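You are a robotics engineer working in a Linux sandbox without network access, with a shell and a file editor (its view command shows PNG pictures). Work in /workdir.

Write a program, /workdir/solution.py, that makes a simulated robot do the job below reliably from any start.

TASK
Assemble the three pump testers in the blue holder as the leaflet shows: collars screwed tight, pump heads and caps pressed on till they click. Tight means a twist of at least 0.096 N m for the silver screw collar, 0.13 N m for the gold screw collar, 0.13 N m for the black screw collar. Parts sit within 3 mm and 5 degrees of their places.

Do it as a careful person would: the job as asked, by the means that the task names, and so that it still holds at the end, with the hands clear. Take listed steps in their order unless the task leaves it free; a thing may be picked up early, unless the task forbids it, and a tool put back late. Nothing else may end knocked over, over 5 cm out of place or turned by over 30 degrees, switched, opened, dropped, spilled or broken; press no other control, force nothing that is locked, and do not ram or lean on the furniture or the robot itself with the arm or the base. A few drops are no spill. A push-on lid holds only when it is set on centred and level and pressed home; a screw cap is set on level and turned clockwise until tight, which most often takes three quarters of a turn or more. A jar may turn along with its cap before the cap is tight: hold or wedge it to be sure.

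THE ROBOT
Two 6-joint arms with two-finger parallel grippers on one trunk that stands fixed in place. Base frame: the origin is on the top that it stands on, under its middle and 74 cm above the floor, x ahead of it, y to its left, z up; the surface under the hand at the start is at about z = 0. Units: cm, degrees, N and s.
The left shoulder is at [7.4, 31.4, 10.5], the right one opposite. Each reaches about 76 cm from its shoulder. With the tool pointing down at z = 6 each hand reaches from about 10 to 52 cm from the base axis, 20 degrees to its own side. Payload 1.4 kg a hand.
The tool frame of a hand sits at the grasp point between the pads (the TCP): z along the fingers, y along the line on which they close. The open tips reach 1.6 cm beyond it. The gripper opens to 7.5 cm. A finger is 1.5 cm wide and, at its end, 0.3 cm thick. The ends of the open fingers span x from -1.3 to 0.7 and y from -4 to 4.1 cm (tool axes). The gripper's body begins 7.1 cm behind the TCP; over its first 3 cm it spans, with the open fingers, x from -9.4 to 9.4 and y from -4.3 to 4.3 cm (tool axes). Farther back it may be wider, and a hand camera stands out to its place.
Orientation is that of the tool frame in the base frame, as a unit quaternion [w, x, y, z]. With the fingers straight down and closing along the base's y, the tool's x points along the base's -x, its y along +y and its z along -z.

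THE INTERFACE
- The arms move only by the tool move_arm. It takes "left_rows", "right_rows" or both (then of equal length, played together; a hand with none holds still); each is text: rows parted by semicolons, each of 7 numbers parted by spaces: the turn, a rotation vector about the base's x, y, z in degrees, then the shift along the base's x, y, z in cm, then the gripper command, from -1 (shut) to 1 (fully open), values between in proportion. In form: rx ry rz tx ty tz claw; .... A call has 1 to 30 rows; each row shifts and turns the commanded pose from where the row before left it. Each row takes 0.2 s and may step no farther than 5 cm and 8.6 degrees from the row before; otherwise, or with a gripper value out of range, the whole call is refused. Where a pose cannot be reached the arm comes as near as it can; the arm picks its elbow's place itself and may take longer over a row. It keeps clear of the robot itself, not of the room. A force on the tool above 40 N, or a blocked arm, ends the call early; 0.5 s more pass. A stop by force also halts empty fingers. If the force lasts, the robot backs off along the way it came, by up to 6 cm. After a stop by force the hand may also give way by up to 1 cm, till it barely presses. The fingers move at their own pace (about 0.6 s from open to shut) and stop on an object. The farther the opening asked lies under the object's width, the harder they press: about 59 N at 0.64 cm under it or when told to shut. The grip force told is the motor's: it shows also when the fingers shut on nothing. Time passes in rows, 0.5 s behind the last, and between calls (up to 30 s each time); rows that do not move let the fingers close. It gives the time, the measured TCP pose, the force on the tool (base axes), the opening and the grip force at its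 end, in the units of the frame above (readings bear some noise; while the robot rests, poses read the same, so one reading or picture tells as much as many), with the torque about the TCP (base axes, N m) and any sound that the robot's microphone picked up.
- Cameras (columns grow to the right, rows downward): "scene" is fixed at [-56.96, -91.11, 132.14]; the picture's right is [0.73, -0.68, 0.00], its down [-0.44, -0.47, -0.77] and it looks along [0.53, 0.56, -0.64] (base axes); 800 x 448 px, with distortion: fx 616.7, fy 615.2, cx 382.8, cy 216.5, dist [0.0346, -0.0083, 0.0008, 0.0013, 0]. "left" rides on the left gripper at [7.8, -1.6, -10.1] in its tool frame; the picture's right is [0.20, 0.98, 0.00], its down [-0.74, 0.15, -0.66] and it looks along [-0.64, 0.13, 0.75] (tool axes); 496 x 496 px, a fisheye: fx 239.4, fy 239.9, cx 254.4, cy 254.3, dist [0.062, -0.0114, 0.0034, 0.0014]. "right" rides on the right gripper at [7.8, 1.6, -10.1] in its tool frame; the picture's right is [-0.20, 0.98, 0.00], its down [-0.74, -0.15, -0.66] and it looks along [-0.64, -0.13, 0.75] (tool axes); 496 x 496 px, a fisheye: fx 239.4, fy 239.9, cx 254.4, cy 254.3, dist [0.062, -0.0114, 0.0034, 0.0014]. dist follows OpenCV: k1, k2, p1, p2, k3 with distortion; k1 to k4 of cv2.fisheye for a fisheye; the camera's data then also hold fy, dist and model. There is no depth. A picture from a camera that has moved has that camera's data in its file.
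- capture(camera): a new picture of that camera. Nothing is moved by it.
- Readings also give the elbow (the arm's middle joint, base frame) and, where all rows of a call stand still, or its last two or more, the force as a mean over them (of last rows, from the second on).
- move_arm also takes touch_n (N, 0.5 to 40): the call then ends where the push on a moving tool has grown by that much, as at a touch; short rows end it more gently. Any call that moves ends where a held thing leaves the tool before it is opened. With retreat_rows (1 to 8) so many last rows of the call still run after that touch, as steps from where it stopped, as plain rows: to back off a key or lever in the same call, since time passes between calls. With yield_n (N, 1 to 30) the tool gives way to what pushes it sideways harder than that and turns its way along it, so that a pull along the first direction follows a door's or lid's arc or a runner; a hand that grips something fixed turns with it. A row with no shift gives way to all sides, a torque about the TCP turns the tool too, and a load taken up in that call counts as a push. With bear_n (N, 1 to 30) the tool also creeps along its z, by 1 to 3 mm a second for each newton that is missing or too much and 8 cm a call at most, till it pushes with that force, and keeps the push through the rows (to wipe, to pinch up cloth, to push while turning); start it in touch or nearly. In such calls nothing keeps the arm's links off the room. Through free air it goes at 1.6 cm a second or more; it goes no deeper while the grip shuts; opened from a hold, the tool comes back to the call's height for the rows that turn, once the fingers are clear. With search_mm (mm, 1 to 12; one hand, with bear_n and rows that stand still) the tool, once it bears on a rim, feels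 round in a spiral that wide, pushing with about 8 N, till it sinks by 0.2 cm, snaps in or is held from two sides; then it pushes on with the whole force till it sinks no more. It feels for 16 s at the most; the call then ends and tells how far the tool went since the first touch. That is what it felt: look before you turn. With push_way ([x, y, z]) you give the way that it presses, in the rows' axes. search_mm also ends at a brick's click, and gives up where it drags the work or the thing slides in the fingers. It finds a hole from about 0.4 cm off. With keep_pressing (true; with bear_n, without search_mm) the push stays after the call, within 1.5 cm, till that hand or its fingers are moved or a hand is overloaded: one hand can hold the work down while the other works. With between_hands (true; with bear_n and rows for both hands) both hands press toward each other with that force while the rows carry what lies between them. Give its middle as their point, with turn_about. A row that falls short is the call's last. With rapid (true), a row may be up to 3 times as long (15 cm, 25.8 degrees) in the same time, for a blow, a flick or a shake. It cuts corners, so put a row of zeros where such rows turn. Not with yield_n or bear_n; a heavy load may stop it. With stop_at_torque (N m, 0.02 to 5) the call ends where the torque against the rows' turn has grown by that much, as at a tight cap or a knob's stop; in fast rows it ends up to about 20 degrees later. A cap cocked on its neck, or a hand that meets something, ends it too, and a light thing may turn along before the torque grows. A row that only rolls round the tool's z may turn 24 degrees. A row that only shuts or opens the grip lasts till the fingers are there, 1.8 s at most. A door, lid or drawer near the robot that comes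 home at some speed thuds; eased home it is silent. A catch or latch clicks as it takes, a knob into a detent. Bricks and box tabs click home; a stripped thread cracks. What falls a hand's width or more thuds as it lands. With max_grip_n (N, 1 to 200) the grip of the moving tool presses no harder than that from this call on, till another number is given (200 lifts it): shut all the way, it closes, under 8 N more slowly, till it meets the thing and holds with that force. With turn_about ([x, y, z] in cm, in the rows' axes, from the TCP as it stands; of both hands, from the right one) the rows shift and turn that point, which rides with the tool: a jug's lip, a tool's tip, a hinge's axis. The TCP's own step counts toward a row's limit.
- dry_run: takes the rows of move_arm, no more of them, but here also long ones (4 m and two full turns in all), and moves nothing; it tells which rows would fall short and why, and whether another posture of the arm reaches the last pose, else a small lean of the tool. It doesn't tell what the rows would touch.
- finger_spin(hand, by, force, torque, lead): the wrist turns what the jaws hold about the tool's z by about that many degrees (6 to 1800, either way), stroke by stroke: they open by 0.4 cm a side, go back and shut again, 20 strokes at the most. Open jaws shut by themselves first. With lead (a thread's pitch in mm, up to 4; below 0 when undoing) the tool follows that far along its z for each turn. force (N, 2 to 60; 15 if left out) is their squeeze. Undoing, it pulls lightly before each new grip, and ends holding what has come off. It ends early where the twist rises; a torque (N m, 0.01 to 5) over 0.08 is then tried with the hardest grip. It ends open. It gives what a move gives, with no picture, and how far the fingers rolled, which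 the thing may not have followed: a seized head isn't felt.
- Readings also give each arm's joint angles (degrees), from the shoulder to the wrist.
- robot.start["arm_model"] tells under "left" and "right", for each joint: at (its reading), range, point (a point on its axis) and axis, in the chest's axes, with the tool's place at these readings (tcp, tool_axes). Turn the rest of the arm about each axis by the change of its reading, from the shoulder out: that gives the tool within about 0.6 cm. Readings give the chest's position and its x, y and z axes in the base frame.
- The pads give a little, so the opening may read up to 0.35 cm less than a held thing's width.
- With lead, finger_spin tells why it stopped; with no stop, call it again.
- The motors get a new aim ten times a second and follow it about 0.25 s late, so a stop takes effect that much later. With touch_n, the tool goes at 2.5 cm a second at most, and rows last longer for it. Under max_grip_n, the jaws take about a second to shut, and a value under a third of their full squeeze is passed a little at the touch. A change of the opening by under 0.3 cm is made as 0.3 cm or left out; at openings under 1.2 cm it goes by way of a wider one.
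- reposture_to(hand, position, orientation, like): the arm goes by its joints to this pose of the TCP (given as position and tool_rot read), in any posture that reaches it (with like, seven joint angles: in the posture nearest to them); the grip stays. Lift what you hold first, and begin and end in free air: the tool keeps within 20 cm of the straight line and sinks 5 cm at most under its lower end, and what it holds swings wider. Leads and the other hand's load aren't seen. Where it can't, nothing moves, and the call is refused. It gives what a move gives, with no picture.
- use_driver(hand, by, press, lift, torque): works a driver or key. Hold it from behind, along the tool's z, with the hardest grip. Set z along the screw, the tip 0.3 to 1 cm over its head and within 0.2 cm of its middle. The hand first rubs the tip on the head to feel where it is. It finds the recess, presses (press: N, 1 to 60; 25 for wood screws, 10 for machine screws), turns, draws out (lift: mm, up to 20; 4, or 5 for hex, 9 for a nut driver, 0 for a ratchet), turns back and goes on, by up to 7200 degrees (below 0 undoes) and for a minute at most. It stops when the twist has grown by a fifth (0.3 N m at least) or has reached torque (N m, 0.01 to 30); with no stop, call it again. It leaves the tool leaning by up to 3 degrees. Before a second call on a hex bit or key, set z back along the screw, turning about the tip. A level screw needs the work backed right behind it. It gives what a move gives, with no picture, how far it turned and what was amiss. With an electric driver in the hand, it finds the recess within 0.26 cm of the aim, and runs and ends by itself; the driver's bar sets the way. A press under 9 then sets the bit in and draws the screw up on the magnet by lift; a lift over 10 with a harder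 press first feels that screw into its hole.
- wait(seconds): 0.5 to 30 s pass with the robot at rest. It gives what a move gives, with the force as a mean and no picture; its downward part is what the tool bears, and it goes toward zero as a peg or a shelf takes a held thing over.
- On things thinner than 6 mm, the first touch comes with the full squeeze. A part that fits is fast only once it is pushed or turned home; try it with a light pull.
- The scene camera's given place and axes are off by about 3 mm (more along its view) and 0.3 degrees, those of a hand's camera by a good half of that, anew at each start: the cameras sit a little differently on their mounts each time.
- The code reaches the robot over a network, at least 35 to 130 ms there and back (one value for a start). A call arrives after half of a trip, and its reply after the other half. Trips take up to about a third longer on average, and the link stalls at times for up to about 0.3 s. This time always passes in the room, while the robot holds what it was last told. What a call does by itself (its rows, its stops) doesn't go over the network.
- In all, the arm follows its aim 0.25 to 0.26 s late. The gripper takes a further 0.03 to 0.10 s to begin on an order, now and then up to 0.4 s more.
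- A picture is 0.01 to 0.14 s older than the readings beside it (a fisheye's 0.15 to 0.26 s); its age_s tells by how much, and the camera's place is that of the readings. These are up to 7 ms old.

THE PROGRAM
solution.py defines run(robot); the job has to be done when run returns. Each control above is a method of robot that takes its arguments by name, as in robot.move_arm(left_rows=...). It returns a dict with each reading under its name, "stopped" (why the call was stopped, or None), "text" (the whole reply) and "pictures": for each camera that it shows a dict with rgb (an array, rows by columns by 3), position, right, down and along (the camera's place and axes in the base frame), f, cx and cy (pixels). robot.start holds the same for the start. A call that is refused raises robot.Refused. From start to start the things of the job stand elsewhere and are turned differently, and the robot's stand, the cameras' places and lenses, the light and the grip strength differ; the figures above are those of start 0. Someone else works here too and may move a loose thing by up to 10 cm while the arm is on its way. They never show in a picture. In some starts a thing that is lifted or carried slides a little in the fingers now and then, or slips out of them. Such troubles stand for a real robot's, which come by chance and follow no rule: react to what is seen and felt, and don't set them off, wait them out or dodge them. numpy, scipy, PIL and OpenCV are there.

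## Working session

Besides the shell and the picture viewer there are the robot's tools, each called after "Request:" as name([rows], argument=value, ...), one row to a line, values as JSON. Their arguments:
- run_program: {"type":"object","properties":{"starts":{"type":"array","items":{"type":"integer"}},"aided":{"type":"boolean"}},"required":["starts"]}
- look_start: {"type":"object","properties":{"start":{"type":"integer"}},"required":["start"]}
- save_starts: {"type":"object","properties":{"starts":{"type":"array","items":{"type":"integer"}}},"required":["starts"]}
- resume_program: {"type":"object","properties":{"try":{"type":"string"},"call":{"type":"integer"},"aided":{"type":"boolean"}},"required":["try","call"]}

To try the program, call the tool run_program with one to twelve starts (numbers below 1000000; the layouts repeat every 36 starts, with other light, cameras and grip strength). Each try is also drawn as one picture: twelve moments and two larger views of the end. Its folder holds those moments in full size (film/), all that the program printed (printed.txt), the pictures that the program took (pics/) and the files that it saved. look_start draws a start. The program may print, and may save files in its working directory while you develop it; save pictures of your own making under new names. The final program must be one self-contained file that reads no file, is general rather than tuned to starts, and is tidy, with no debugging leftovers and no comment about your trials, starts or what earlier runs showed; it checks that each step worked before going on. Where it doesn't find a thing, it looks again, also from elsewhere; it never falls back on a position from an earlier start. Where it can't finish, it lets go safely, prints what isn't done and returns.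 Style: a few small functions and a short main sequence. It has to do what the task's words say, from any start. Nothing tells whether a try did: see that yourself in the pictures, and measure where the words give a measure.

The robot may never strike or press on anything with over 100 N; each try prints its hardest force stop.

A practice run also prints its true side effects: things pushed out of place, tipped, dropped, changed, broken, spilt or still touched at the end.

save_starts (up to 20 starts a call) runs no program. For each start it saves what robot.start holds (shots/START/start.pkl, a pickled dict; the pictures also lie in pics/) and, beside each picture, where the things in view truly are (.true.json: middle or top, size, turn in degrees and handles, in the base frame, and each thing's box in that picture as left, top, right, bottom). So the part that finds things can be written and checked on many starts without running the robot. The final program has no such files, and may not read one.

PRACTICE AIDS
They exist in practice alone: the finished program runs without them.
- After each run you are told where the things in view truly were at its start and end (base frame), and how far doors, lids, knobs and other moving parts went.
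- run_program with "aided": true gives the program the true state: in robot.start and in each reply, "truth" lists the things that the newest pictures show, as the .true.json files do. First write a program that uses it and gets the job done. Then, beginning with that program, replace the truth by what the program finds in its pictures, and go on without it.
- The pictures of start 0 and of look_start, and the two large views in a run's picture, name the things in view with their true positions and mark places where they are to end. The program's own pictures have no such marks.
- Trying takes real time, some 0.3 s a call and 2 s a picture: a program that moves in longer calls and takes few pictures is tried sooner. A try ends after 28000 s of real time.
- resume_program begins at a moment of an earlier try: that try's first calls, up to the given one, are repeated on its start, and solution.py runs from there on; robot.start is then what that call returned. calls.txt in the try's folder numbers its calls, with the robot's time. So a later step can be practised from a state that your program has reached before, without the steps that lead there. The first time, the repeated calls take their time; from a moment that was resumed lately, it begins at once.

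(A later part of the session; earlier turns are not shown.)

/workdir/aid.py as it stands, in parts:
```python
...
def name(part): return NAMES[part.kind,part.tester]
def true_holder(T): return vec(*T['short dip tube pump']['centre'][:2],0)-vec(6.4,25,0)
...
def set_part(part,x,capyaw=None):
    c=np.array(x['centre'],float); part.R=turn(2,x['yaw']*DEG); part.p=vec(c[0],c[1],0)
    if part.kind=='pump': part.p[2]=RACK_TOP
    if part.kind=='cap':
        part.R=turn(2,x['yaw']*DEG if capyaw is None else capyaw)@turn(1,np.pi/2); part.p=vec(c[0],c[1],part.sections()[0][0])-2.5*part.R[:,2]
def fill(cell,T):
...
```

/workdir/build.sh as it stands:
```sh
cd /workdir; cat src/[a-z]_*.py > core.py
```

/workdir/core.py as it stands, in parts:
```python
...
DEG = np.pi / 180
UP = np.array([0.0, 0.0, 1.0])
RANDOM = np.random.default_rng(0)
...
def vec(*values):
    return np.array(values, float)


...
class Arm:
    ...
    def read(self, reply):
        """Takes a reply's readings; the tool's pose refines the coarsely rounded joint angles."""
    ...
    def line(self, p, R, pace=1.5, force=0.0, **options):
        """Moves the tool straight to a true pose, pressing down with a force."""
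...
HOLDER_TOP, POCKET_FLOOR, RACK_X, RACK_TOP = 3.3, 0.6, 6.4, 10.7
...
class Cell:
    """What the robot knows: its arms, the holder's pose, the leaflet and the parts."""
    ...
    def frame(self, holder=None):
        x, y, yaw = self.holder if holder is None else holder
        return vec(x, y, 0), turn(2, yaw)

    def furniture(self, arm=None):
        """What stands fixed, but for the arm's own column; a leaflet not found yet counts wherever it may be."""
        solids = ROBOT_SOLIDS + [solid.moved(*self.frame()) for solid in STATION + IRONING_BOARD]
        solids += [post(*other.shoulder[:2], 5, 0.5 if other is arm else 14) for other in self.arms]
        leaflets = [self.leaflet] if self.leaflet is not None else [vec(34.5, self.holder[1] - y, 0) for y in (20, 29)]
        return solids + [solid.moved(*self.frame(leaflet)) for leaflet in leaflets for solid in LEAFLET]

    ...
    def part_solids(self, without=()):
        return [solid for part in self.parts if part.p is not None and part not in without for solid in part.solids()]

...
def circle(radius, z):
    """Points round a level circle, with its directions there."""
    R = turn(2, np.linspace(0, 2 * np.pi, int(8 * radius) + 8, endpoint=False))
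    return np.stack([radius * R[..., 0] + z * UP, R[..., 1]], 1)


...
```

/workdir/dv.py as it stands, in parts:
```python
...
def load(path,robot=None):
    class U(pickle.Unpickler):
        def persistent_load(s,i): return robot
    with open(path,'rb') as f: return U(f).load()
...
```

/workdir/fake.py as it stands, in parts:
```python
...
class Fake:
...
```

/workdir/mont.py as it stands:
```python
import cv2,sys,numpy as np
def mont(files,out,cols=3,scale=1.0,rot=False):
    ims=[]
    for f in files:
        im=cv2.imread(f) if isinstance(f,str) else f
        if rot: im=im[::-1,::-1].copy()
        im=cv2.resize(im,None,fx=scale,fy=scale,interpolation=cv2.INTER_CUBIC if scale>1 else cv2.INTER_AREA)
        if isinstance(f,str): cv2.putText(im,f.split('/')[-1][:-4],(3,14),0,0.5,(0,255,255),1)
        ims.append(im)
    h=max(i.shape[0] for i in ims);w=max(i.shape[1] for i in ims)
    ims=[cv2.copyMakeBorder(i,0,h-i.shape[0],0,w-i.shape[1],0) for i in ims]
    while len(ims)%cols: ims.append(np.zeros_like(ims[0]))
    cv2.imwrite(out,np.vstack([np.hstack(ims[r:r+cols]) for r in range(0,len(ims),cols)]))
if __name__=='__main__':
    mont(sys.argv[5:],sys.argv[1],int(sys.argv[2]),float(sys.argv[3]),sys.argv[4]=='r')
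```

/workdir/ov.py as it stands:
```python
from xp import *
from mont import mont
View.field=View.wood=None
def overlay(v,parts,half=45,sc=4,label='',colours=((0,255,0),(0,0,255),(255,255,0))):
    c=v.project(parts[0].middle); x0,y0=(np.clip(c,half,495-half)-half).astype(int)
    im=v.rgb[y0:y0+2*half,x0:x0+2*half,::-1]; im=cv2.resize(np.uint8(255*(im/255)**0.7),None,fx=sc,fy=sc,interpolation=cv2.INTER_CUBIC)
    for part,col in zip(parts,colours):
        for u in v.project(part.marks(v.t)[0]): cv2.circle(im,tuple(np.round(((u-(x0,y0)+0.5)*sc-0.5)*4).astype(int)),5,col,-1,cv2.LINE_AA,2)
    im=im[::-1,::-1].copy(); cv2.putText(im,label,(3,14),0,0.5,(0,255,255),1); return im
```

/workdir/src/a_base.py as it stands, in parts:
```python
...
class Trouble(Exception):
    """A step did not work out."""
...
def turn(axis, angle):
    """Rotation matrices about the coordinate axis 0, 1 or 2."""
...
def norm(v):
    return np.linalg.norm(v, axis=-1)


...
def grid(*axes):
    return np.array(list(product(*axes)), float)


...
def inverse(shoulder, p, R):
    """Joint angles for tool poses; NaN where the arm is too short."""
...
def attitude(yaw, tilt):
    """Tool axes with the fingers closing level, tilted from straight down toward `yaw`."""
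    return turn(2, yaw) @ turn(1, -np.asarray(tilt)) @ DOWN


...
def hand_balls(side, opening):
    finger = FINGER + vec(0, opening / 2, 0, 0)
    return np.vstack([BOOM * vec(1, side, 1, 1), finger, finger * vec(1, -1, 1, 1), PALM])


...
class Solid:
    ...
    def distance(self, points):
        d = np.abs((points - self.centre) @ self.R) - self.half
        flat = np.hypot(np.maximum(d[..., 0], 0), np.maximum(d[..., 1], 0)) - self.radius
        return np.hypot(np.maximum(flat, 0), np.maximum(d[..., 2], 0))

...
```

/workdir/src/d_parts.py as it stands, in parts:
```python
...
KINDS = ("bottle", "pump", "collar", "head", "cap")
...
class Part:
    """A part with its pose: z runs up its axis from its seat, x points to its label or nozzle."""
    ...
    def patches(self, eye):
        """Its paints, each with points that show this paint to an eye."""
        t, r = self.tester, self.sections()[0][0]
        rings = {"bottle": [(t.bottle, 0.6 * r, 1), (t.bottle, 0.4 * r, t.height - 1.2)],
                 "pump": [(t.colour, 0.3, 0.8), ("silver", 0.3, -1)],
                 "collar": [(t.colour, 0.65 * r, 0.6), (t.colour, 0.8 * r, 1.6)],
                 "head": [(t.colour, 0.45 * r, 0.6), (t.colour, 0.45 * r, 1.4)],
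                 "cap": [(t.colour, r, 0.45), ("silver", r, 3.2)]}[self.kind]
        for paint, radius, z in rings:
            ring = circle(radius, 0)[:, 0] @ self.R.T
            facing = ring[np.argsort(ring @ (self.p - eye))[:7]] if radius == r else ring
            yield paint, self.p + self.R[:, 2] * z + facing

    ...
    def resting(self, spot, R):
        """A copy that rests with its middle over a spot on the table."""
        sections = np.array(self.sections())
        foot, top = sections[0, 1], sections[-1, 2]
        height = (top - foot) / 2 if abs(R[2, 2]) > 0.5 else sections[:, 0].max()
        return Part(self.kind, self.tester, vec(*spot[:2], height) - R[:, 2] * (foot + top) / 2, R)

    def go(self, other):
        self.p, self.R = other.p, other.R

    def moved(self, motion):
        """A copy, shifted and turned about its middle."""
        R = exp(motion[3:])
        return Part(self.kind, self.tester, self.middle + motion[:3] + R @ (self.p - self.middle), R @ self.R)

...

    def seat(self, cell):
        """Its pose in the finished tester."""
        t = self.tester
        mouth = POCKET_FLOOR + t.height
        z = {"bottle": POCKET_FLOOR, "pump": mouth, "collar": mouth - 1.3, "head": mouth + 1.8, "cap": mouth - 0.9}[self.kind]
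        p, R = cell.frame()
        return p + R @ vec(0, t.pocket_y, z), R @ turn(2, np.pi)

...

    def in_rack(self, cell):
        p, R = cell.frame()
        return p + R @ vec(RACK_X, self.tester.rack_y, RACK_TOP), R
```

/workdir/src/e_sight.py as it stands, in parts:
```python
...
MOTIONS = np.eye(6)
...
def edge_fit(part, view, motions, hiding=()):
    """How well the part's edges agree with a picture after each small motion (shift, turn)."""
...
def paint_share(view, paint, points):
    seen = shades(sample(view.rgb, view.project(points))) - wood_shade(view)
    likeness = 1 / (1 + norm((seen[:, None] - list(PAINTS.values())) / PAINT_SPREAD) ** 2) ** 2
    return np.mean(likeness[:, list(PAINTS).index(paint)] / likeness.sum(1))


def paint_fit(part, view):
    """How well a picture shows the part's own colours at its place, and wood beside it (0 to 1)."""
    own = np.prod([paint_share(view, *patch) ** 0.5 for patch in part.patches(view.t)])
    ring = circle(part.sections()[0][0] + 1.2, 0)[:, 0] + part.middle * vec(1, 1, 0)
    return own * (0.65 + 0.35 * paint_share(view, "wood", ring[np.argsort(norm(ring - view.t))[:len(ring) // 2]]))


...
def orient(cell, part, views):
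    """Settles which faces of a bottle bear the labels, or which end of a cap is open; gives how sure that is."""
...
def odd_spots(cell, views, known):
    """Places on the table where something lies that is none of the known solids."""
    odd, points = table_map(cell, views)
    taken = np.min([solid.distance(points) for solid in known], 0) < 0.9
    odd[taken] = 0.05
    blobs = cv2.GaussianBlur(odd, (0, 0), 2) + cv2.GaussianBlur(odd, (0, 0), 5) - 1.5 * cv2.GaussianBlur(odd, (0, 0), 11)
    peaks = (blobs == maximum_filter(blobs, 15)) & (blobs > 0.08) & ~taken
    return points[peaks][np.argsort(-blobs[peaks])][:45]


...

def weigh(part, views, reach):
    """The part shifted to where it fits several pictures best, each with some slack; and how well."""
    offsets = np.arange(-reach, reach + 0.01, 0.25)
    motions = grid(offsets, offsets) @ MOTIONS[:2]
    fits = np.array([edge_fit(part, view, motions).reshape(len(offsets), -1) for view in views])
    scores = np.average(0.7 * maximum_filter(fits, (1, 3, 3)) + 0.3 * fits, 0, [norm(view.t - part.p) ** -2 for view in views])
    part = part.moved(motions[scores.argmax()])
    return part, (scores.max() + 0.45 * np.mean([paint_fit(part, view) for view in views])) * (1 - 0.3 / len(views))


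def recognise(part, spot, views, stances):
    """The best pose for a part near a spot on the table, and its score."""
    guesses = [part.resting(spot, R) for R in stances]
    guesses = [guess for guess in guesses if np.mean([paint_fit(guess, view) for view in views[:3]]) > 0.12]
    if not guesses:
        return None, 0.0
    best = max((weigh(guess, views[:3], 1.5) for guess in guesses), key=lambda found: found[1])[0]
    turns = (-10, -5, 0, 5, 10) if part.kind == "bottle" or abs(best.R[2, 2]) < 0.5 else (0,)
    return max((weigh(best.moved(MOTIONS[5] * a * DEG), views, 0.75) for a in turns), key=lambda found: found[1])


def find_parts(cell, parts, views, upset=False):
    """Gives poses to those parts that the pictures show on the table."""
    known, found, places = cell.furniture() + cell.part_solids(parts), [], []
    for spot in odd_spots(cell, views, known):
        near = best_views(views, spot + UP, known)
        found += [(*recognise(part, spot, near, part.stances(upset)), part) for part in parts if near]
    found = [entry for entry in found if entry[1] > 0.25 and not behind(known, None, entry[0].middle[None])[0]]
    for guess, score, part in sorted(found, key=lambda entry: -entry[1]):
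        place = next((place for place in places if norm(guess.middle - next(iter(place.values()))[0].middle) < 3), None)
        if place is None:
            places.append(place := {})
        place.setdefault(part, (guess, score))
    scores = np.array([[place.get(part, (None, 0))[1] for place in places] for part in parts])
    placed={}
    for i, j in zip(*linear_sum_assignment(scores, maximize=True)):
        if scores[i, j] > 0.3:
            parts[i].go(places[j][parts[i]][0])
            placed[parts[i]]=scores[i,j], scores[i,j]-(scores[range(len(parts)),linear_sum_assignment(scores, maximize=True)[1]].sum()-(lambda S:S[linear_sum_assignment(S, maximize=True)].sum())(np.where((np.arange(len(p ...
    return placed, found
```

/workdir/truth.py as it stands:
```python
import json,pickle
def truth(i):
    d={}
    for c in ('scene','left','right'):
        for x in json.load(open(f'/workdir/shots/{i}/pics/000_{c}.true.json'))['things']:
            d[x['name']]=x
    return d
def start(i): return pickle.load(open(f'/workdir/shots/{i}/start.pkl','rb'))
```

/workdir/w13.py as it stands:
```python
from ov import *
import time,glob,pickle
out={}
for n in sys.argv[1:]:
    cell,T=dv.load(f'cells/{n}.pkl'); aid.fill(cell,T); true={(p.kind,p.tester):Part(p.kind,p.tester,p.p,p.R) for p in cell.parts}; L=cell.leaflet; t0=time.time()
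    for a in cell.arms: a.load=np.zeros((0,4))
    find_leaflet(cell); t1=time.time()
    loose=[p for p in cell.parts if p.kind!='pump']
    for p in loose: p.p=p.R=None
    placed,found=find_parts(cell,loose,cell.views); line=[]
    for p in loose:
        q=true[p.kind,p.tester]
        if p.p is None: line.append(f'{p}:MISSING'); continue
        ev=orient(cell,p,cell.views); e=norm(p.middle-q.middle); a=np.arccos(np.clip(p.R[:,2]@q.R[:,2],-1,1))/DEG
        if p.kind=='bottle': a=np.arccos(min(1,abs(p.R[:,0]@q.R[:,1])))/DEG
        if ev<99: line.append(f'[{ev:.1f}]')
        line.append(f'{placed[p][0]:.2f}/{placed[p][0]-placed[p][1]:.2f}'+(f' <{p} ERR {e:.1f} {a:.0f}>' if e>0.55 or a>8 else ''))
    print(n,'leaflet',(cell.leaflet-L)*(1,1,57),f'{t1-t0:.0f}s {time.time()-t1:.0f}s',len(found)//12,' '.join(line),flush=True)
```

```bash
cd /workdir; python - <<'E'
s=open('src/e_sight.py').read()
old=s[s.index("def weigh"):s.index("def find_parts")]
new='''def weigh(part, views, reach):
    """The part shifted to where it fits several pictures best, each with some slack; and how well."""
    offsets = np.arange(-reach, reach + 0.01, 0.25)
    motions = grid(offsets, offsets) @ MOTIONS[:2]
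    slack = 0.25 * norm(motions[:, None] - motions) ** 2
    fits = np.array([edge_fit(part, view, motions) - slack for view in views])
    weights = [1 / norm(view.t - part.p) for view in views]
    scores = np.average(fits.max(2), 0, weights)
    best = scores.argmax()
    paints = [paint_fit(part.moved(motions[i]), view) for i, view in zip(fits[:, best].argmax(1), views)]
    return part.moved(motions[best]), (scores[best] + 0.45 * np.average(paints, 0, weights)) * (1 - 0.3 / len(views))


def recognise(part, spot, views, stances):
    """The best pose for a part near a spot on the table, and its score."""
    guesses = [part.resting(spot, R) for R in stances]
    if np.mean([paint_share(view, *list(guesses[0].patches(view.t))[1]) for view in views]) < 0.12:
        return None, 0.0
    best = max((weigh(guess, views[:3], 1.5) for guess in guesses), key=lambda found: found[1])[0]
    turns = (-10, -5, 0, 5, 10) if part.kind == "bottle" or abs(best.R[2, 2]) < 0.5 else (0,)
    return max((weigh(best.moved(MOTIONS[5] * a * DEG), views, 1) for a in turns), key=lambda found: found[1])


'''
s=s.replace(old,new)
s=s.replace("(blobs > 0.08) & ~taken","(blobs > 0.1) & ~taken")
open('src/e_sight.py','w').write(s)
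s=open('src/d_parts.py').read()
s=s.replace('("silver", r, 3.2)','("silver", 0.6 * r, 2.7)')
open('src/d_parts.py','w').write(s)
E
sh build.sh; python w13.py 0 1 2 3 4 6 7 8 > o1.txt & python w13.py 13 15 19 20 25 31 32 33 > o2.txt; wait; cat o1.txt o2.txt
```

```text
0 leaflet [-0.11 -0.16  0.06] 1s 14s 3 [1.4] 0.58/0.58 [3.4] 0.58/0.58 [6.8] 0.70/0.70 0.57/0.34 0.85/0.85 0.85/0.85 0.68/0.41 0.88/0.88 0.80/0.53 [6.4] 0.60/0.23 [10.6] 0.50/0.41 [14.8] 0.63/0.41 <cleanser cap ERR 0.1 87>
1 leaflet [ 0.49 -0.24 -2.11] 1s 13s 4 [4.9] 0.82/0.82 [1.6] 0.56/0.56 [5.7] 0.75/0.75 0.68/0.25 0.73/0.73 0.77/0.77 0.67/0.20 0.90/0.84 0.86/0.68 [9.2] 0.73/0.27 [17.4] 0.78/0.50 [14.4] 0.78/0.47
2 leaflet [-0.01 -0.1   1.1 ] 1s 12s 3 [8.0] 0.80/0.80 [8.0] 0.59/0.59 [7.5] 0.75/0.75 0.55/0.32 0.77/0.77 0.87/0.87 0.62/0.41 0.90/0.90 0.74/0.67 [5.4] 0.65/0.23 [20.2] 0.68/0.35 [17.9] 0.77/0.46
3 leaflet [-0.   -0.13 -1.14] 1s 17s 3 [4.1] 0.67/0.67 <serum bottle ERR 0.9 1> [1.8] 0.58/0.58 [1.2] 0.81/0.81 0.58/0.28 0.77/0.77 0.84/0.84 0.69/0.31 0.93/0.93 0.86/0.83 [8.3] 0.68/0.35 [8.7] 0.70/0.39 [8.2] 0.68/0.42
4 leaflet [-0.3   0.4   0.16] 1s 13s 3 [4.5] 0.66/0.66 [4.5] 0.55/0.55 [6.1] 0.69/0.69 0.61/0.27 0.73/0.73 0.56/0.24 0.72/0.30 0.77/0.77 0.87/0.50 [6.5] 0.69/0.29 [17.1] 0.74/0.62 [3.1] 0.53/0.50
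6 leaflet [ 0.1  -0.87  0.9 ] 1s 16s 3 [4.8] 0.64/0.64 [0.7] 0.58/0.58 [3.3] 0.73/0.73 0.60/0.28 0.71/0.71 0.76/0.76 0.56/0.19 0.92/0.86 0.77/0.62 <cleanser head ERR 0.6 0> [16.7] 0.68/0.23 [15.9] 0.77/0.62 [7.8] 0.64/0.38
7 leaflet [-0.    0.07 -0.89] 1s 15s 3 [2.1] 0.66/0.66 [6.1] 0.73/0.73 [2.3] 0.74/0.74 0.72/0.57 0.70/0.70 0.85/0.59 0.53/0.38 0.80/0.79 0.77/0.45 [3.5] 0.72/0.28 [23.5] 0.81/0.75 [9.1] 0.74/0.49
8 leaflet [ 0.3  -0.6  -0.08] 1s 18s 3 [3.2] 0.67/0.67 [7.2] 0.61/0.61 [1.6] 0.65/0.65 0.48/0.14 0.76/0.76 0.72/0.41 0.64/0.36 0.93/0.92 0.82/0.57 [8.8] 0.65/0.19 [20.1] 0.67/0.59 [17.9] 0.74/0.62
13 leaflet [-0.2   0.17 -1.07] 1s 11s 3 [4.3] 0.79/0.79 [0.6] 0.62/0.62 [8.5] 0.68/0.68 0.60/0.34 0.65/0.65 0.81/0.81 0.69/0.42 0.85/0.51 0.80/0.38 [4.4] 0.68/0.29 [7.5] 0.57/0.23 [6.5] 0.61/0.33
15 leaflet [-0.5  -0.03  0.98] 1s 11s 2 [2.3] 0.78/0.78 [2.0] 0.62/0.62 [7.8] 0.75/0.75 0.69/0.63 0.84/0.84 0.81/0.81 0.62/0.54 0.83/0.83 0.72/0.72 [9.2] 0.71/0.36 [21.4] 0.78/0.57 [15.3] 0.60/0.48
19 leaflet [-0.2   0.    0.08] 1s 11s 3 [0.1] 0.54/0.54 [2.9] 0.61/0.61 [7.0] 0.83/0.83 0.55/0.44 0.81/0.81 0.72/0.72 0.77/0.64 0.88/0.88 0.89/0.89 [5.0] 0.70/0.32 [10.7] 0.72/0.42 [22.5] 0.82/0.50
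20 leaflet [-0.2  -0.5  -0.08] 1s 14s 3 [1.6] 0.71/0.71 [5.3] 0.62/0.62 [8.9] 0.70/0.70 0.63/0.38 0.76/0.76 0.66/0.66 0.58/0.20 0.94/0.89 0.64/0.47 [3.3] 0.61/0.16 [8.7] 0.66/0.39 [6.4] 0.70/0.41
25 leaflet [-0.1   0.   -0.05] 1s 13s 4 [1.3] 0.53/0.53 <serum bottle ERR 0.8 2> [5.3] 0.62/0.62 [6.2] 0.69/0.69 0.62/0.17 0.89/0.89 0.72/0.36 0.68/0.37 0.77/0.77 0.86/0.53 [8.6] 0.68/0.16 [7.3] 0.56/0.24 [12.7] 0.57/0.29
31 leaflet [-0.2  0.  -0. ] 1s 12s 3 [3.3] 0.69/0.39 [4.9] 0.53/0.28 [6.7] 0.73/0.73 0.70/0.43 0.60/0.60 0.56/0.56 0.66/0.57 0.83/0.69 0.91/0.91 [14.2] 0.70/0.35 [2.2] 0.67/0.39 [33.6] 0.73/0.39
32 leaflet [ 0.2  -0.23 -0.1 ] 1s 15s 3 [1.9] 0.83/0.83 [4.5] 0.64/0.64 [2.7] 0.74/0.74 0.46/0.33 <serum collar ERR 0.6 0> 0.82/0.78 0.86/0.70 0.63/0.29 0.75/0.75 0.80/0.80 [1.9] 0.74/0.32 [28.3] 0.78/0.70 [6.6] 0.66/0.38
33 leaflet [-0.11 -0.5   1.05] 1s 16s 3 [5.6] 0.70/0.70 <serum bottle ERR 1.2 2> [8.7] 0.60/0.60 [3.6] 0.78/0.78 0.66/0.29 0.73/0.73 0.62/0.62 0.52/0.09 0.88/0.88 0.90/0.76 [3.6] 0.69/0.24 [18.7] 0.63/0.57 [14.2] 0.74/0.57
```

```bash
cd /workdir; python - <<'E'
s=open('src/e_sight.py').read()
i=s.index("    placed={}")
s=s[:i]+'''    for i, j in zip(*linear_sum_assignment(scores, maximize=True)):
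        if scores[i, j] > 0.36:
            parts[i].go(places[j][parts[i]][0])
            orient(cell, parts[i], views)
'''
open('src/e_sight.py','w').write(s)
E
cat > src/f_plan.py <<'E'


# ---------------------------------------------------------------- planning grasps

GRIP = vec(0, 0, 0.9)
SPINS = np.arange(0, 360, 15) * DEG
PITCHES = np.arange(-90, 91, 5) * DEG
BEST_PITCH = {"bottle": 15, "pump": 30, "collar": 10, "head": 10, "cap": 55}
PLAY = 1.7  # how much wider than a part the fingers open


@dataclass
class Move:
    """One carry: the arm, its hold on the part where it lies and where it goes, and that place."""
    arm: Arm
    pitch: float
    spin: float
    goal_spin: float
    goal: Part
    score: float


def tool_pose(part, spin, pitch):
    """The tool's pose when it holds a part."""
    R = part.R @ attitude(spin, pitch)
    return part.p + part.R[:, 2] * part.hold_height - R @ GRIP, R


def hold_scores(cell, part, rise, spins=SPINS, pitches=PITCHES):
    """How good each hold (arm, spin, pitch) on a part is, from its place up to `rise` above it (0 to 1)."""
    spin, pitch = grid(spins, pitches).T
    p, R = tool_pose(part, spin, pitch)
    best = BEST_PITCH[part.kind] * DEG
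    liking = np.maximum(1 - 0.7 * np.abs(pitch - best), 0.6 - 0.4 * np.abs(pitch + best)) * (1 - np.abs(R[:, 2, 1]))
    possible = (np.abs(R[:, 2, 1]) < 0.3) & (R[:, 2, 2] < 0.05) & ((part.kind != "bottle") | (np.cos(4 * spin) > 0.99))
    stack = [other for other in cell.parts if other.tester is part.tester and (
        other.kind == part.kind or other.p is not None and norm((other.p - part.p)[:2]) < 1)]
    scores = []
    for arm in cell.arms:
        hand, solids = hand_balls(arm.side, part.hold_width + PLAY), cell.solids(arm, stack)
        if part.kind == "pump":
            hand = hand[hand[:, 3] > 0.46]
        slack = np.min([arm.slack(inverse(arm.shoulder, p + UP * z, R)) for z in (-0.5, rise / 2, rise)], 0)
        score = np.minimum(0.3 + slack / (9 * DEG), 1) * (possible & (slack > 0))
        for z in (0, rise / 2, rise):
            left = score > 0
            score[left] = np.minimum(score[left], (arm.room(p[left] + UP * z, R[left], hand, solids) - 0.3) / 1.5)
        scores.append(np.maximum(score, 0) * liking)
    return np.reshape(scores, (2, len(spins), len(pitches)))


def best_move(cell, here, there, goal, factor=1.0):
    """The move with the best hold that suits two places. A bottle has to arrive with a label in front."""
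    turns = np.subtract.outer(SPINS, SPINS)[..., None]
    both = (0.8 * np.minimum(here[:, :, None], there[:, None]) + 0.2 * here[:, :, None] * there[:, None])
    both = both * ((goal.kind != "bottle") | (np.cos(2 * turns) > 0.99))
    arm, spin, goal_spin, pitch = np.unravel_index(both.argmax(), both.shape)
    return Move(cell.arms[arm], PITCHES[pitch], SPINS[spin], SPINS[goal_spin], goal, factor * both.max())


def free_spots(cell, part, count):
    """Copies of a part that rest on the bare table, well away from all else."""
    spots = RANDOM.uniform((14, cell.holder[1] - 48, 1), (42, cell.holder[1] + 48, 1), (40 * count, 3))
    room = np.min([solid.distance(spots) for solid in cell.furniture() + cell.part_solids([part])], 0)
    stances = [part.R, part.R, np.eye(3)] + [turn(1, np.pi / 2)] * int(part.R[2, 2] < -0.5)
    return [part.resting(spot, turn(2, RANDOM.uniform(0, 2 * np.pi)) @ stances[k % len(stances)])
            for k, spot in enumerate(spots[room > 6.5][:count])]


def plan(cell, part, relay):
    """The best move that takes a part to its seat; or, with `relay`, to a spot on the table on the way there."""
    seat = part.seated(cell)
    here = hold_scores(cell, part, part.depth + 1.2 if part.p[2] > 8 else 4)
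    there = hold_scores(cell, seat, part.depth + 1.2)
    moves = [best_move(cell, here, there, seat)]
    if relay and part.kind != "pump":
        spots = free_spots(cell, part, 60)
        scores = [hold_scores(cell, spot, 4) for spot in spots]
        last = [best_move(cell, at, there, seat).score for at in scores]
        for spot, at, direct in zip(spots, scores, last):
            onward = max(min(best_move(cell, at, after, seat).score, end) for after, end in zip(scores, last))
            moves.append(best_move(cell, here, at, spot, max(0.55 * direct, 0.3 * onward)))
    return max(moves, key=lambda move: move.score)


def choose(cell, parts):
    """Of the parts of one step, the one that is best taken next, and its move."""
    for relay in (False, True):
        part, move = max(((part, plan(cell, part, relay)) for part in parts), key=lambda pair: pair[1].score)
        if move.score > (0 if relay else 0.42):
            return part, move
    raise Trouble(f"no way to take hold of the {part}")
E
python - <<'E'
s=open('/workdir/src/d_parts.py').read()
s=s.replace('''    def seat(self, cell):
        """Its pose in the finished tester."""''','''    def seated(self, cell):
        """A copy at its place in the finished tester."""''')
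s=s.replace("return p + R @ vec(0, t.pocket_y, z), R @ turn(2, np.pi)","return Part(self.kind, t, p + R @ vec(0, t.pocket_y, z), R)")
s=s.replace('''    def in_rack(self, cell):
        p, R = cell.frame()
        return p + R @ vec(RACK_X, self.tester.rack_y, RACK_TOP), R''','''    def racked(self, cell):
        """A copy of a pump at its place in the rack."""
        p, R = cell.frame()
        return Part(self.kind, self.tester, p + R @ vec(RACK_X, self.tester.rack_y, RACK_TOP), R)''')
open('/workdir/src/d_parts.py','w').write(s)
s=open('/workdir/aid.py').read()
s=s.replace("    if part.kind=='pump': part.p[2]=RACK_TOP","    if part.kind=='pump': part.p[2]=RACK_TOP\n    if part.kind=='bottle': part.R=part.R@turn(2,np.pi/2)")
open('/workdir/aid.py','w').write(s)
E
sh build.sh
cat > u11.py <<'E'
import time,core,sys,aid,os,dv
from fake import *
from truth import truth
for i in map(int,sys.argv[1:]):
    r=Fake(i); cell=Cell(r); T=dv.load(f'cells/{i}.pkl')[1] if os.path.exists(f'cells/{i}.pkl') else truth(i)
    if 'short dip tube pump' not in T: print(i,'no truth'); continue
    cell.holder=aid.true_holder(T); aid.fill(cell,T); t0=time.time(); line=[]
    for kind in KINDS:
        todo=[p for p in cell.parts if p.kind==kind and p.p is not None]; s=''
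        for k in range(10):
            if not todo: break
            try: part,m=choose(cell,todo)
            except Trouble as e: s+=f' FAIL({todo[0].tester.bottle[0]})'; part=todo.pop(0); part.go(part.seated(cell)); continue
            part.go(m.goal); s+=f' {part.tester.bottle[0]}{m.arm.name[0].upper()}{m.pitch/DEG:.0f}:{m.score:.2f}'
            if norm(part.p-part.seated(cell).p)<.1: todo.remove(part)
            else: s+='>'
        for p in cell.parts:
            if p.kind==kind: p.go(p.seated(cell))
        line.append(s)
    print(i,cell.holder[:2].round(),' |'.join(line),round(time.time()-t0),flush=True)
E
python u11.py $(seq 0 17) > o1.txt 2>&1 & python u11.py $(seq 18 35) > o2.txt 2>&1; wait; cat o1.txt o2.txt
```

```text
0 [32. 18.]  cL15:1.00 fL20:0.93 sL20:0.54 | cL30:0.97 fL30:0.97 sL30:0.97 | cL10:1.00 sL10:0.92 fL25:0.79 | sL5:0.89 fL5:0.89 cL10:0.86 | sL60:0.93 cL90:0.00> cR55:1.00 FAIL(f) 19
1 [32. 18.]  fL15:1.00 cL15:1.00 sR30:0.26> sL15:0.59 | cL30:0.97 fL30:0.97 sL30:0.97 | cL10:1.00 fL10:0.96 sL30:0.72 | fL5:0.89 cL10:0.86 sL10:0.86 | cR55:1.00 fL70:0.77 sL-85:0.17> sL60:0.93 12
2 [32. 18.]  fL15:1.00 cL15:1.00 sL15:0.59 | cL30:0.97 fL30:0.97 sL30:0.97 | sL10:1.00 fL10:1.00 cR25:0.79 | fL5:0.89 sL5:0.89 cL-10:0.61 | fL60:0.90 cR-55:0.55 FAIL(s) 9
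3 [32. 18.]  cL20:0.93 fL20:0.93 sL15:0.59 | cL30:0.97 fL30:0.97 sL30:0.97 | fL10:1.00 cL10:1.00 sL10:0.62 | fL5:0.89 cL10:0.86 sL-15:0.53 | cR55:1.00 sL-55:0.55 fL85:0.32> fL55:1.00 9
4 [32. 18.]  fL15:1.00 cL15:1.00 sL15:0.59 | cL30:0.97 fL30:0.97 sL30:0.97 | sL15:0.93 fL20:0.86 cL10:0.15 | sL5:0.89 cL10:0.86 fL-10:0.64 | sL65:0.86 fL65:0.86 cR-60:0.45 12
5 [ 32. -22.]  fR15:1.00 FAIL(c) | sR30:0.97 cR40:0.72 fR45:0.60 | fR10:1.00 cR10:0.64 FAIL(s) | fR5:0.89 sR5:0.89 cR10:0.86 | cR55:1.00 fR-55:0.55 sL-90:0.02> sL60:0.93 17
6 [27. 13.]  cL15:1.00 sL15:0.59 fR-30:0.06 | sL30:0.97 cL30:0.97 fL30:0.97 | fL10:1.00 cL10:1.00 sL15:0.93 | fL-5:0.76 cL-5:0.47 sL25:0.09 | fL50:0.70 sL-85:0.10> sL60:0.93 FAIL(c) 28
7 [ 32. -22.]  fR15:1.00 cR15:1.00 sR15:0.59 | sR30:0.97 cR40:0.72 fR45:0.60 | sR10:1.00 fR10:1.00 cR10:1.00 | cR10:0.86 fR-15:0.47 sR30:0.12 | sR-55:0.55 cR75:0.35 fR75:0.32 22
8 [32. -2.]  fR15:1.00 cR15:1.00 sR15:0.59 | fL30:0.97 sL30:0.97 cL35:0.84 | cR10:1.00 sR15:0.92 fR10:0.78 | fL15:0.67 sL-15:0.51 cL25:0.51 | sL65:0.83 fL80:0.65 cR-55:0.55 4
9 [ 32. -12.]  fR15:1.00 cR15:1.00 | sL30:0.97 fL35:0.84 cL50:0.50 | sR10:1.00 fR10:1.00 cR10:1.00 | sR-10:0.64 cR-10:0.63 fR-15:0.53 | fL55:1.00 sL75:0.72 cR90:0.01> cR55:1.00 8
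10 [32.  8.]  fL15:1.00 cR15:1.00 sL40:0.36 | fL30:0.97 sL30:0.97 cL30:0.97 | sL10:1.00 cL15:0.93 fR20:0.86 | sL5:0.89 fL-5:0.76 cL15:0.68 | fR80:0.55 sL-90:0.02> sL60:0.93 FAIL(c) 19
11 no truth
12 [ 32. -12.]  fR15:1.00 cR15:1.00 sR15:0.59 | sL30:0.97 fL35:0.84 cL50:0.50 | sR10:1.00 fR10:1.00 cR10:1.00 | cR20:0.60 fR25:0.51 | sR75:0.72 fL-60:0.45 4
13 [32. 18.]  cL15:1.00 fL40:0.65 sL15:0.59 | cL30:0.97 fL30:0.97 sL30:0.97 | cL10:1.00 fL5:0.93 sL10:0.84 | cL10:0.86 sL20:0.58 fL-10:0.45 | fL60:0.93 cR-55:0.55 sL85:0.30> sL60:0.93 9
14 [32.  8.]  fR15:1.00 cR15:1.00 sR15:0.33> sL15:0.59 | fL30:0.97 sL30:0.97 cL30:0.97 | sL10:1.00 cL15:0.93 fR20:0.86 | sL5:0.89 fL10:0.86 cL15:0.72 | cR55:1.00 fL85:0.27 sL-75:0.07> sL60:0.93 20
15 [32. 13.]  cL15:1.00 fL25:0.86 sR15:0.33> sL15:0.59 | fL30:0.97 cL30:0.97 sL30:0.97 | sL10:1.00 cL15:0.93 fR30:0.72 | fL5:0.89 sL10:0.86 FAIL(c) | fL55:1.00 cL55:1.00 sL60:0.93 14
16 [32.  8.]  fR15:1.00 cR15:1.00 sR15:0.33> sL15:0.59 | fL30:0.97 sL30:0.97 | sL10:1.00 cR15:0.93 fR20:0.86 | sL5:0.89 fL10:0.86 cR15:0.72 | sL60:0.93 fR-90:0.08> fR55:1.00 FAIL(c) 19
17 [32. -2.]  cR15:1.00 fR20:0.93 sR15:0.59 | fL30:0.97 sL30:0.97 cL35:0.84 | cR10:1.00 fR10:1.00 sR15:0.92 | sL5:0.89 fL10:0.55 cR-20:0.45 | sL80:0.65 fL75:0.43 cL90:0.14 9
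18 [32. 18.]  cR20:0.93 fR35:0.66 sL15:0.59 | cL30:0.97 fL30:0.97 sL30:0.97 | fL10:1.00 cR25:0.79 sL-20:0.38 | fL5:0.89 cL10:0.65 sL-15:0.39 | cL-55:0.17 fL-90:0.07> fL55:1.00 FAIL(s) 47
19 [32. 13.]  cR15:1.00 fR25:0.86 sL20:0.54 | fL30:0.97 cL30:0.97 sL30:0.97 | sL10:1.00 cL15:0.93 fL30:0.72 | fL5:0.89 sL5:0.89 cL10:0.86 | cR85:0.59 sL-60:0.39 fL60:0.93 13
20 [32.  8.]  fR15:1.00 cL15:1.00 sR10:0.30> sL15:0.59 | fL30:0.97 sL30:0.97 cL30:0.97 | fL10:1.00 cL15:0.93 sR35:0.65 | sL5:0.89 fL10:0.86 cL15:0.72 | sL55:0.92 fL-55:0.55 cL-55:0.55 7
21 no truth
22 [32.  8.]  fR15:1.00 cL15:1.00 sR30:0.26> sL15:0.59 | fL30:0.97 sL30:0.97 cL30:0.97 | fL15:0.93 cR15:0.93 sR35:0.65 | sL5:0.89 fL-5:0.76 cL15:0.72 | fL55:1.00 sL60:0.93 cR65:0.86 8
23 [ 32. -12.]  fR15:1.00 cR15:1.00 sR15:0.59 | sL30:0.97 fL35:0.84 cL50:0.50 | sR10:1.00 fR10:1.00 cR20:0.86 | cR10:0.86 sL15:0.72 fL30:0.43 | fL70:0.79 sR60:0.93 cR-90:0.08> cR55:1.00 9
24 no truth
25 [32. 18.]  cL15:1.00 fL25:0.86 sL-5:0.40 | cL30:0.97 fL30:0.97 sL30:0.97 | fL25:0.79 cR25:0.79 sR10:0.55> sL10:1.00 | fL5:0.89 sL5:0.89 cL-15:0.53 | sL55:0.58 fL-50:0.52 cL-90:0.11> cL55:1.00 20
26 [32. 18.]  fL15:1.00 cL15:1.00 sL15:0.59 | cL30:0.97 fL30:0.97 sL30:0.97 | fL10:1.00 cL15:0.93 sL25:0.79 | fL5:0.89 cL10:0.86 sL-10:0.32 | cL60:0.93 fL-80:0.19> fL55:1.00 sL-90:0.02> sL60:0.93 23
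27 [32.  8.]  fL15:1.00 cR15:1.00 sR15:0.33> sL15:0.59 | fL30:0.97 sL30:0.97 cL30:0.97 | sL10:1.00 fR20:0.86 cR25:0.64 | sL5:0.89 fL10:0.86 cL15:0.72 | cR90:0.35 sR70:0.25 fL85:0.14 29
28 [32.  8.]  fR15:1.00 cR15:1.00 sL15:0.59 | fL30:0.97 sL30:0.97 cL30:0.97 | sL10:1.00 cR15:0.93 fL20:0.85 | fL10:0.82 cL-15:0.51 sL-20:0.45 | fL80:0.64 cR90:0.35 sL90:0.03> sL60:0.93 17
29 [ 32. -12.]  fR15:1.00 cR15:1.00 sR15:0.59 | sL30:0.97 fL35:0.84 cL50:0.50 | sR10:1.00 fR10:1.00 cR10:1.00 | fR5:0.89 sR10:0.86 cR10:0.86 | fL55:0.92 sL70:0.78 cR-55:0.55 5
30 [32.  8.]  fR15:1.00 cR15:1.00 sL-20:0.30 | fL30:0.97 sL30:0.97 | sL10:1.00 cR15:0.93 fL20:0.86 | sL5:0.89 fL10:0.86 cR20:0.11 | fL75:0.67 cL-90:0.05> cR55:1.00 FAIL(s) 25
31 [32. 18.]  fL15:1.00 cL15:1.00 sL25:0.49 | cL30:0.97 fL30:0.97 sL30:0.97 | sL10:1.00 cL10:1.00 fL-15:0.65 | sL5:0.89 fL10:0.86 cL-15:0.13 | cL-55:0.55 sL70:0.55 fL80:0.33> fL55:1.00 16
32 [32. 18.]  cL15:1.00 fR35:0.66 sR15:0.33> sL15:0.59 | cL30:0.97 fL30:0.97 sL30:0.97 | cL10:1.00 sL5:0.92 fL25:0.79 | cL10:0.86 sL10:0.86 fL10:0.76 | sL-55:0.55 fL-90:0.01> fL55:1.00 FAIL(c) 20
33 [32. -2.]  fR15:1.00 cR15:1.00 sL15:0.59 | fL30:0.97 sL30:0.97 cL35:0.84 | cR10:1.00 fR10:1.00 sR15:0.92 | cR10:0.86 fL15:0.72 FAIL(s) | cR55:0.95 sL60:0.93 FAIL(f) 16
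34 [ 32. -22.]  fR15:1.00 cR15:1.00 sR15:0.59 | sR30:0.97 cR40:0.72 fR45:0.60 | sR10:1.00 fR10:1.00 cR10:1.00 | sR5:0.89 fL5:0.43> fR5:0.89 cR-30:0.19 | sL60:0.93 cR70:0.79 fL85:0.34 28
35 [27. 13.]  fL15:1.00 cL15:1.00 sL45:0.32 | sL30:0.97 cL30:0.97 fL30:0.97 | fL10:1.00 cL10:1.00 sL10:0.93 | sL5:0.89 fL-15:0.12 cL30:0.02 | fL60:0.93 cR-45:0.30 sL90:0.27> sL60:0.93 38
```

```bash
cd /workdir; cat > u12.py <<'E'
import time,core,sys,aid,os,dv
from fake import *
from truth import truth
from mont import mont
np.set_printoptions(linewidth=200,suppress=True,precision=1)
ims=[]
for a in sys.argv[1:]:
    i,kind,t=a.split(','); i=int(i)
    r=Fake(i); cell=Cell(r); T=dv.load(f'cells/{i}.pkl')[1] if os.path.exists(f'cells/{i}.pkl') else truth(i)
    cell.holder=aid.true_holder(T); aid.fill(cell,T)
    for p in cell.parts:
        if KINDS.index(p.kind)<KINDS.index(kind): p.go(p.seated(cell))
    part=[p for p in cell.parts if p.kind==kind and p.tester.bottle[0]==t][0]
    xs,ys=np.arange(60,-5,-0.25),np.arange(75,-75,-0.25)
    im=np.full((len(xs),len(ys),3),255,np.uint8)
    for z,c in ((12,200),(5,150),(0.4,80)):
        P=grid(xs,ys,[z]); m=np.min([s.distance(P) for s in cell.furniture()+cell.part_solids([part])],0)<0.05; im[m.reshape(im.shape[:2])]=c
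    P=grid(xs,ys,[1]); im[(np.min([s.distance(P) for s in part.solids()],0)<0.05).reshape(im.shape[:2])]=(0,0,255)
    cv2.circle(im,(int((75-part.p[1])*4),int((60-part.p[0])*4)),4,(255,0,0),-1); cv2.putText(im,a,(3,14),0,0.6,(0,0,0),1); ims.append(im)
    spin,pitch=grid(SPINS,PITCHES).T; p,R=tool_pose(part,spin,pitch); ok=(np.abs(R[:,2,1])<0.3)&((kind!='bottle')|(np.cos(4*spin)>.99))
    for arm in cell.arms:
        q=inverse(arm.shoulder,p,R); sl=arm.slack(q); k=ok&(sl>0)
        if not k.any(): print(a,arm.name,'unreachable',part.middle); continue
        room=arm.room(p[k],R[k],hand_balls(arm.side,part.hold_width+PLAY),cell.solids(arm,[part]))
        print(a,arm.name,part.middle,'n',k.sum(),'best',[(int(spin[k][j]/DEG+.5),int(round(pitch[k][j]/DEG)),round(room[j],1),int(sl[k][j]/DEG)) for j in np.argsort(-room)[:3]])
mont(ims,'v/m.png',3)
E
python u12.py 0,cap,f 0,cap,c 2,cap,s 5,bottle,c 5,collar,s 5,cap,s 6,cap,c 6,bottle,f 6,head,s 10,cap,c 15,head,c 16,cap,c 18,cap,s 30,cap,s 32,cap,c 33,head,s 33,cap,f 35,head,c | sed 's/np.float64//g'
```

```text
0,cap,f left [37.5 29.1  1.6] n 61 best [(345, 65, (-0.5), 8), (345, 60, (-0.5), 6), (0, 80, (-0.5), 29)]
0,cap,f right [37.5 29.1  1.6] n 33 best [(195, -40, (-1.6), 18), (180, -35, (-1.9), 7), (195, -45, (-2.1), 6)]
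0,cap,c left [38.  17.4  1.7] n 12 best [(15, 90, (0.3), 19), (0, 75, (-0.6), 4), (0, 85, (-0.7), 18)]
0,cap,c right [38.  17.4  1.7] n 1 best [(195, -90, (-2.1), 2)]
2,cap,s left [29.9 36.6  1.4] n 23 best [(345, 90, (-1.8), 38), (15, 90, (-2.0), 27), (0, 90, (-2.2), 33)]
2,cap,s right unreachable [29.9 36.6  1.4]
5,bottle,c left unreachable [ 48.5 -71.5   5.3]
5,bottle,c right [ 48.5 -71.5   5.3] n 11 best [(90, 40, (-0.7), 13), (90, 45, (-1.1), 26), (90, 50, (-1.2), 36)]
5,collar,s left [ 37.  -21.8   0.9] n 90 best [(105, 45, (-0.7), 25), (90, 45, (-0.7), 8), (105, 50, (-0.8), 35)]
5,collar,s right [ 37.  -21.8   0.9] n 356 best [(195, 20, (0.0), 45), (195, 15, (0.0), 48), (180, 15, (0.0), 46)]
5,cap,s left [30.7 -0.5  1.4] n 80 best [(165, -90, (0.5), 41), (165, -85, (0.4), 46), (165, -80, (0.2), 50)]
5,cap,s right [30.7 -0.5  1.4] n 9 best [(345, 90, (0.0), 29), (345, 85, (-0.3), 21), (345, 80, (-0.7), 13)]
6,cap,c left [33.   7.8  1.7] n 42 best [(165, -75, (-0.4), 4), (165, -90, (-0.4), 11), (165, -80, (-0.4), 7)]
6,cap,c right [33.   7.8  1.7] n 50 best [(165, -80, (-0.4), 18), (165, -75, (-0.4), 28), (165, -70, (-0.4), 37)]
6,bottle,f left [ 15.7 -29.5   4.6] n 11 best [(180, 60, (-0.0), 55), (180, 65, (-0.2), 59), (180, 55, (-0.3), 48)]
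6,bottle,f right [ 15.7 -29.5   4.6] n 66 best [(270, -45, (3.0), 2), (270, -50, (2.5), 0), (270, -40, (2.1), 4)]
6,head,s left [33.  18.7  0.8] n 365 best [(0, 20, (0.8), 38), (15, 20, (0.7), 40), (0, 25, (0.5), 33)]
6,head,s right [33.  18.7  0.8] n 126 best [(105, 40, (0.1), 33), (105, 30, (0.1), 13), (105, 35, (0.1), 24)]
10,cap,c left [24.   6.2  1.7] n 83 best [(165, -75, (-0.4), 33), (165, -80, (-0.4), 36), (165, -85, (-0.4), 39)]
10,cap,c right [24.   6.2  1.7] n 6 best [(345, 90, (-0.4), 17), (345, 85, (-0.4), 8), (0, 90, (-0.7), 15)]
15,head,c left [37.5 15.   0.8] n 352 best [(60, 15, (0.7), 46), (45, 10, (0.4), 40), (75, 15, (0.4), 44)]
15,head,c right [37.5 15.   0.8] n 132 best [(0, -25, (-0.0), 8), (0, -20, (-0.1), 7), (0, -15, (-0.1), 1)]
16,cap,c left [37.3 10.4  1.7] n 78 best [(180, -60, (-0.5), 41), (15, 65, (-0.7), 6), (180, -65, (-0.7), 45)]
16,cap,c right unreachable [37.3 10.4  1.7]
18,cap,s left [14.  41.4  1.4] n 57 best [(165, -90, (0.2), 26), (165, -85, (-0.3), 23), (165, -80, (-0.7), 20)]
18,cap,s right [14.  41.4  1.4] n 36 best [(165, -30, (-3.5), 11), (165, -25, (-5.4), 20), (180, -25, (-6.2), 10)]
30,cap,s left [37.1 22.8  1.4] n 17 best [(345, 90, (-2.3), 40), (345, 85, (-3.1), 34), (15, 75, (-3.5), 2)]
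30,cap,s right unreachable [37.1 22.8  1.4]
32,cap,c left [37.6  8.8  1.7] n 11 best [(345, 90, (-0.4), 5), (0, 75, (-0.5), 3), (0, 85, (-0.5), 16)]
32,cap,c right [37.6  8.8  1.7] n 58 best [(165, -45, (-0.4), 20), (165, -50, (-0.4), 21), (165, -40, (-0.4), 15)]
33,head,s left [34.7 22.   0.8] n 358 best [(285, 45, (-0.3), 21), (270, 40, (-0.4), 20), (270, 45, (-0.4), 15)]
33,head,s right [34.7 22.   0.8] n 93 best [(90, -35, (-0.1), 0), (285, 45, (-0.3), 21), (285, 50, (-0.6), 29)]
33,cap,f left [17.5 22.9  1.6] n 40 best [(180, -90, (-1.7), 23), (195, -90, (-1.7), 24), (165, -90, (-1.8), 24)]
33,cap,f right [17.5 22.9  1.6] n 5 best [(165, -90, (-2.1), 9), (165, -85, (-2.1), 7), (165, -80, (-2.1), 5)]
35,head,c left [33.6 25.5  0.8] n 372 best [(345, 25, (1.0), 30), (0, 25, (0.9), 31), (330, 25, (0.7), 30)]
35,head,c right [33.6 25.5  0.8] n 76 best [(90, 45, (0.2), 7), (30, 40, (-0.4), 8), (90, 50, (-0.6), 19)]
```

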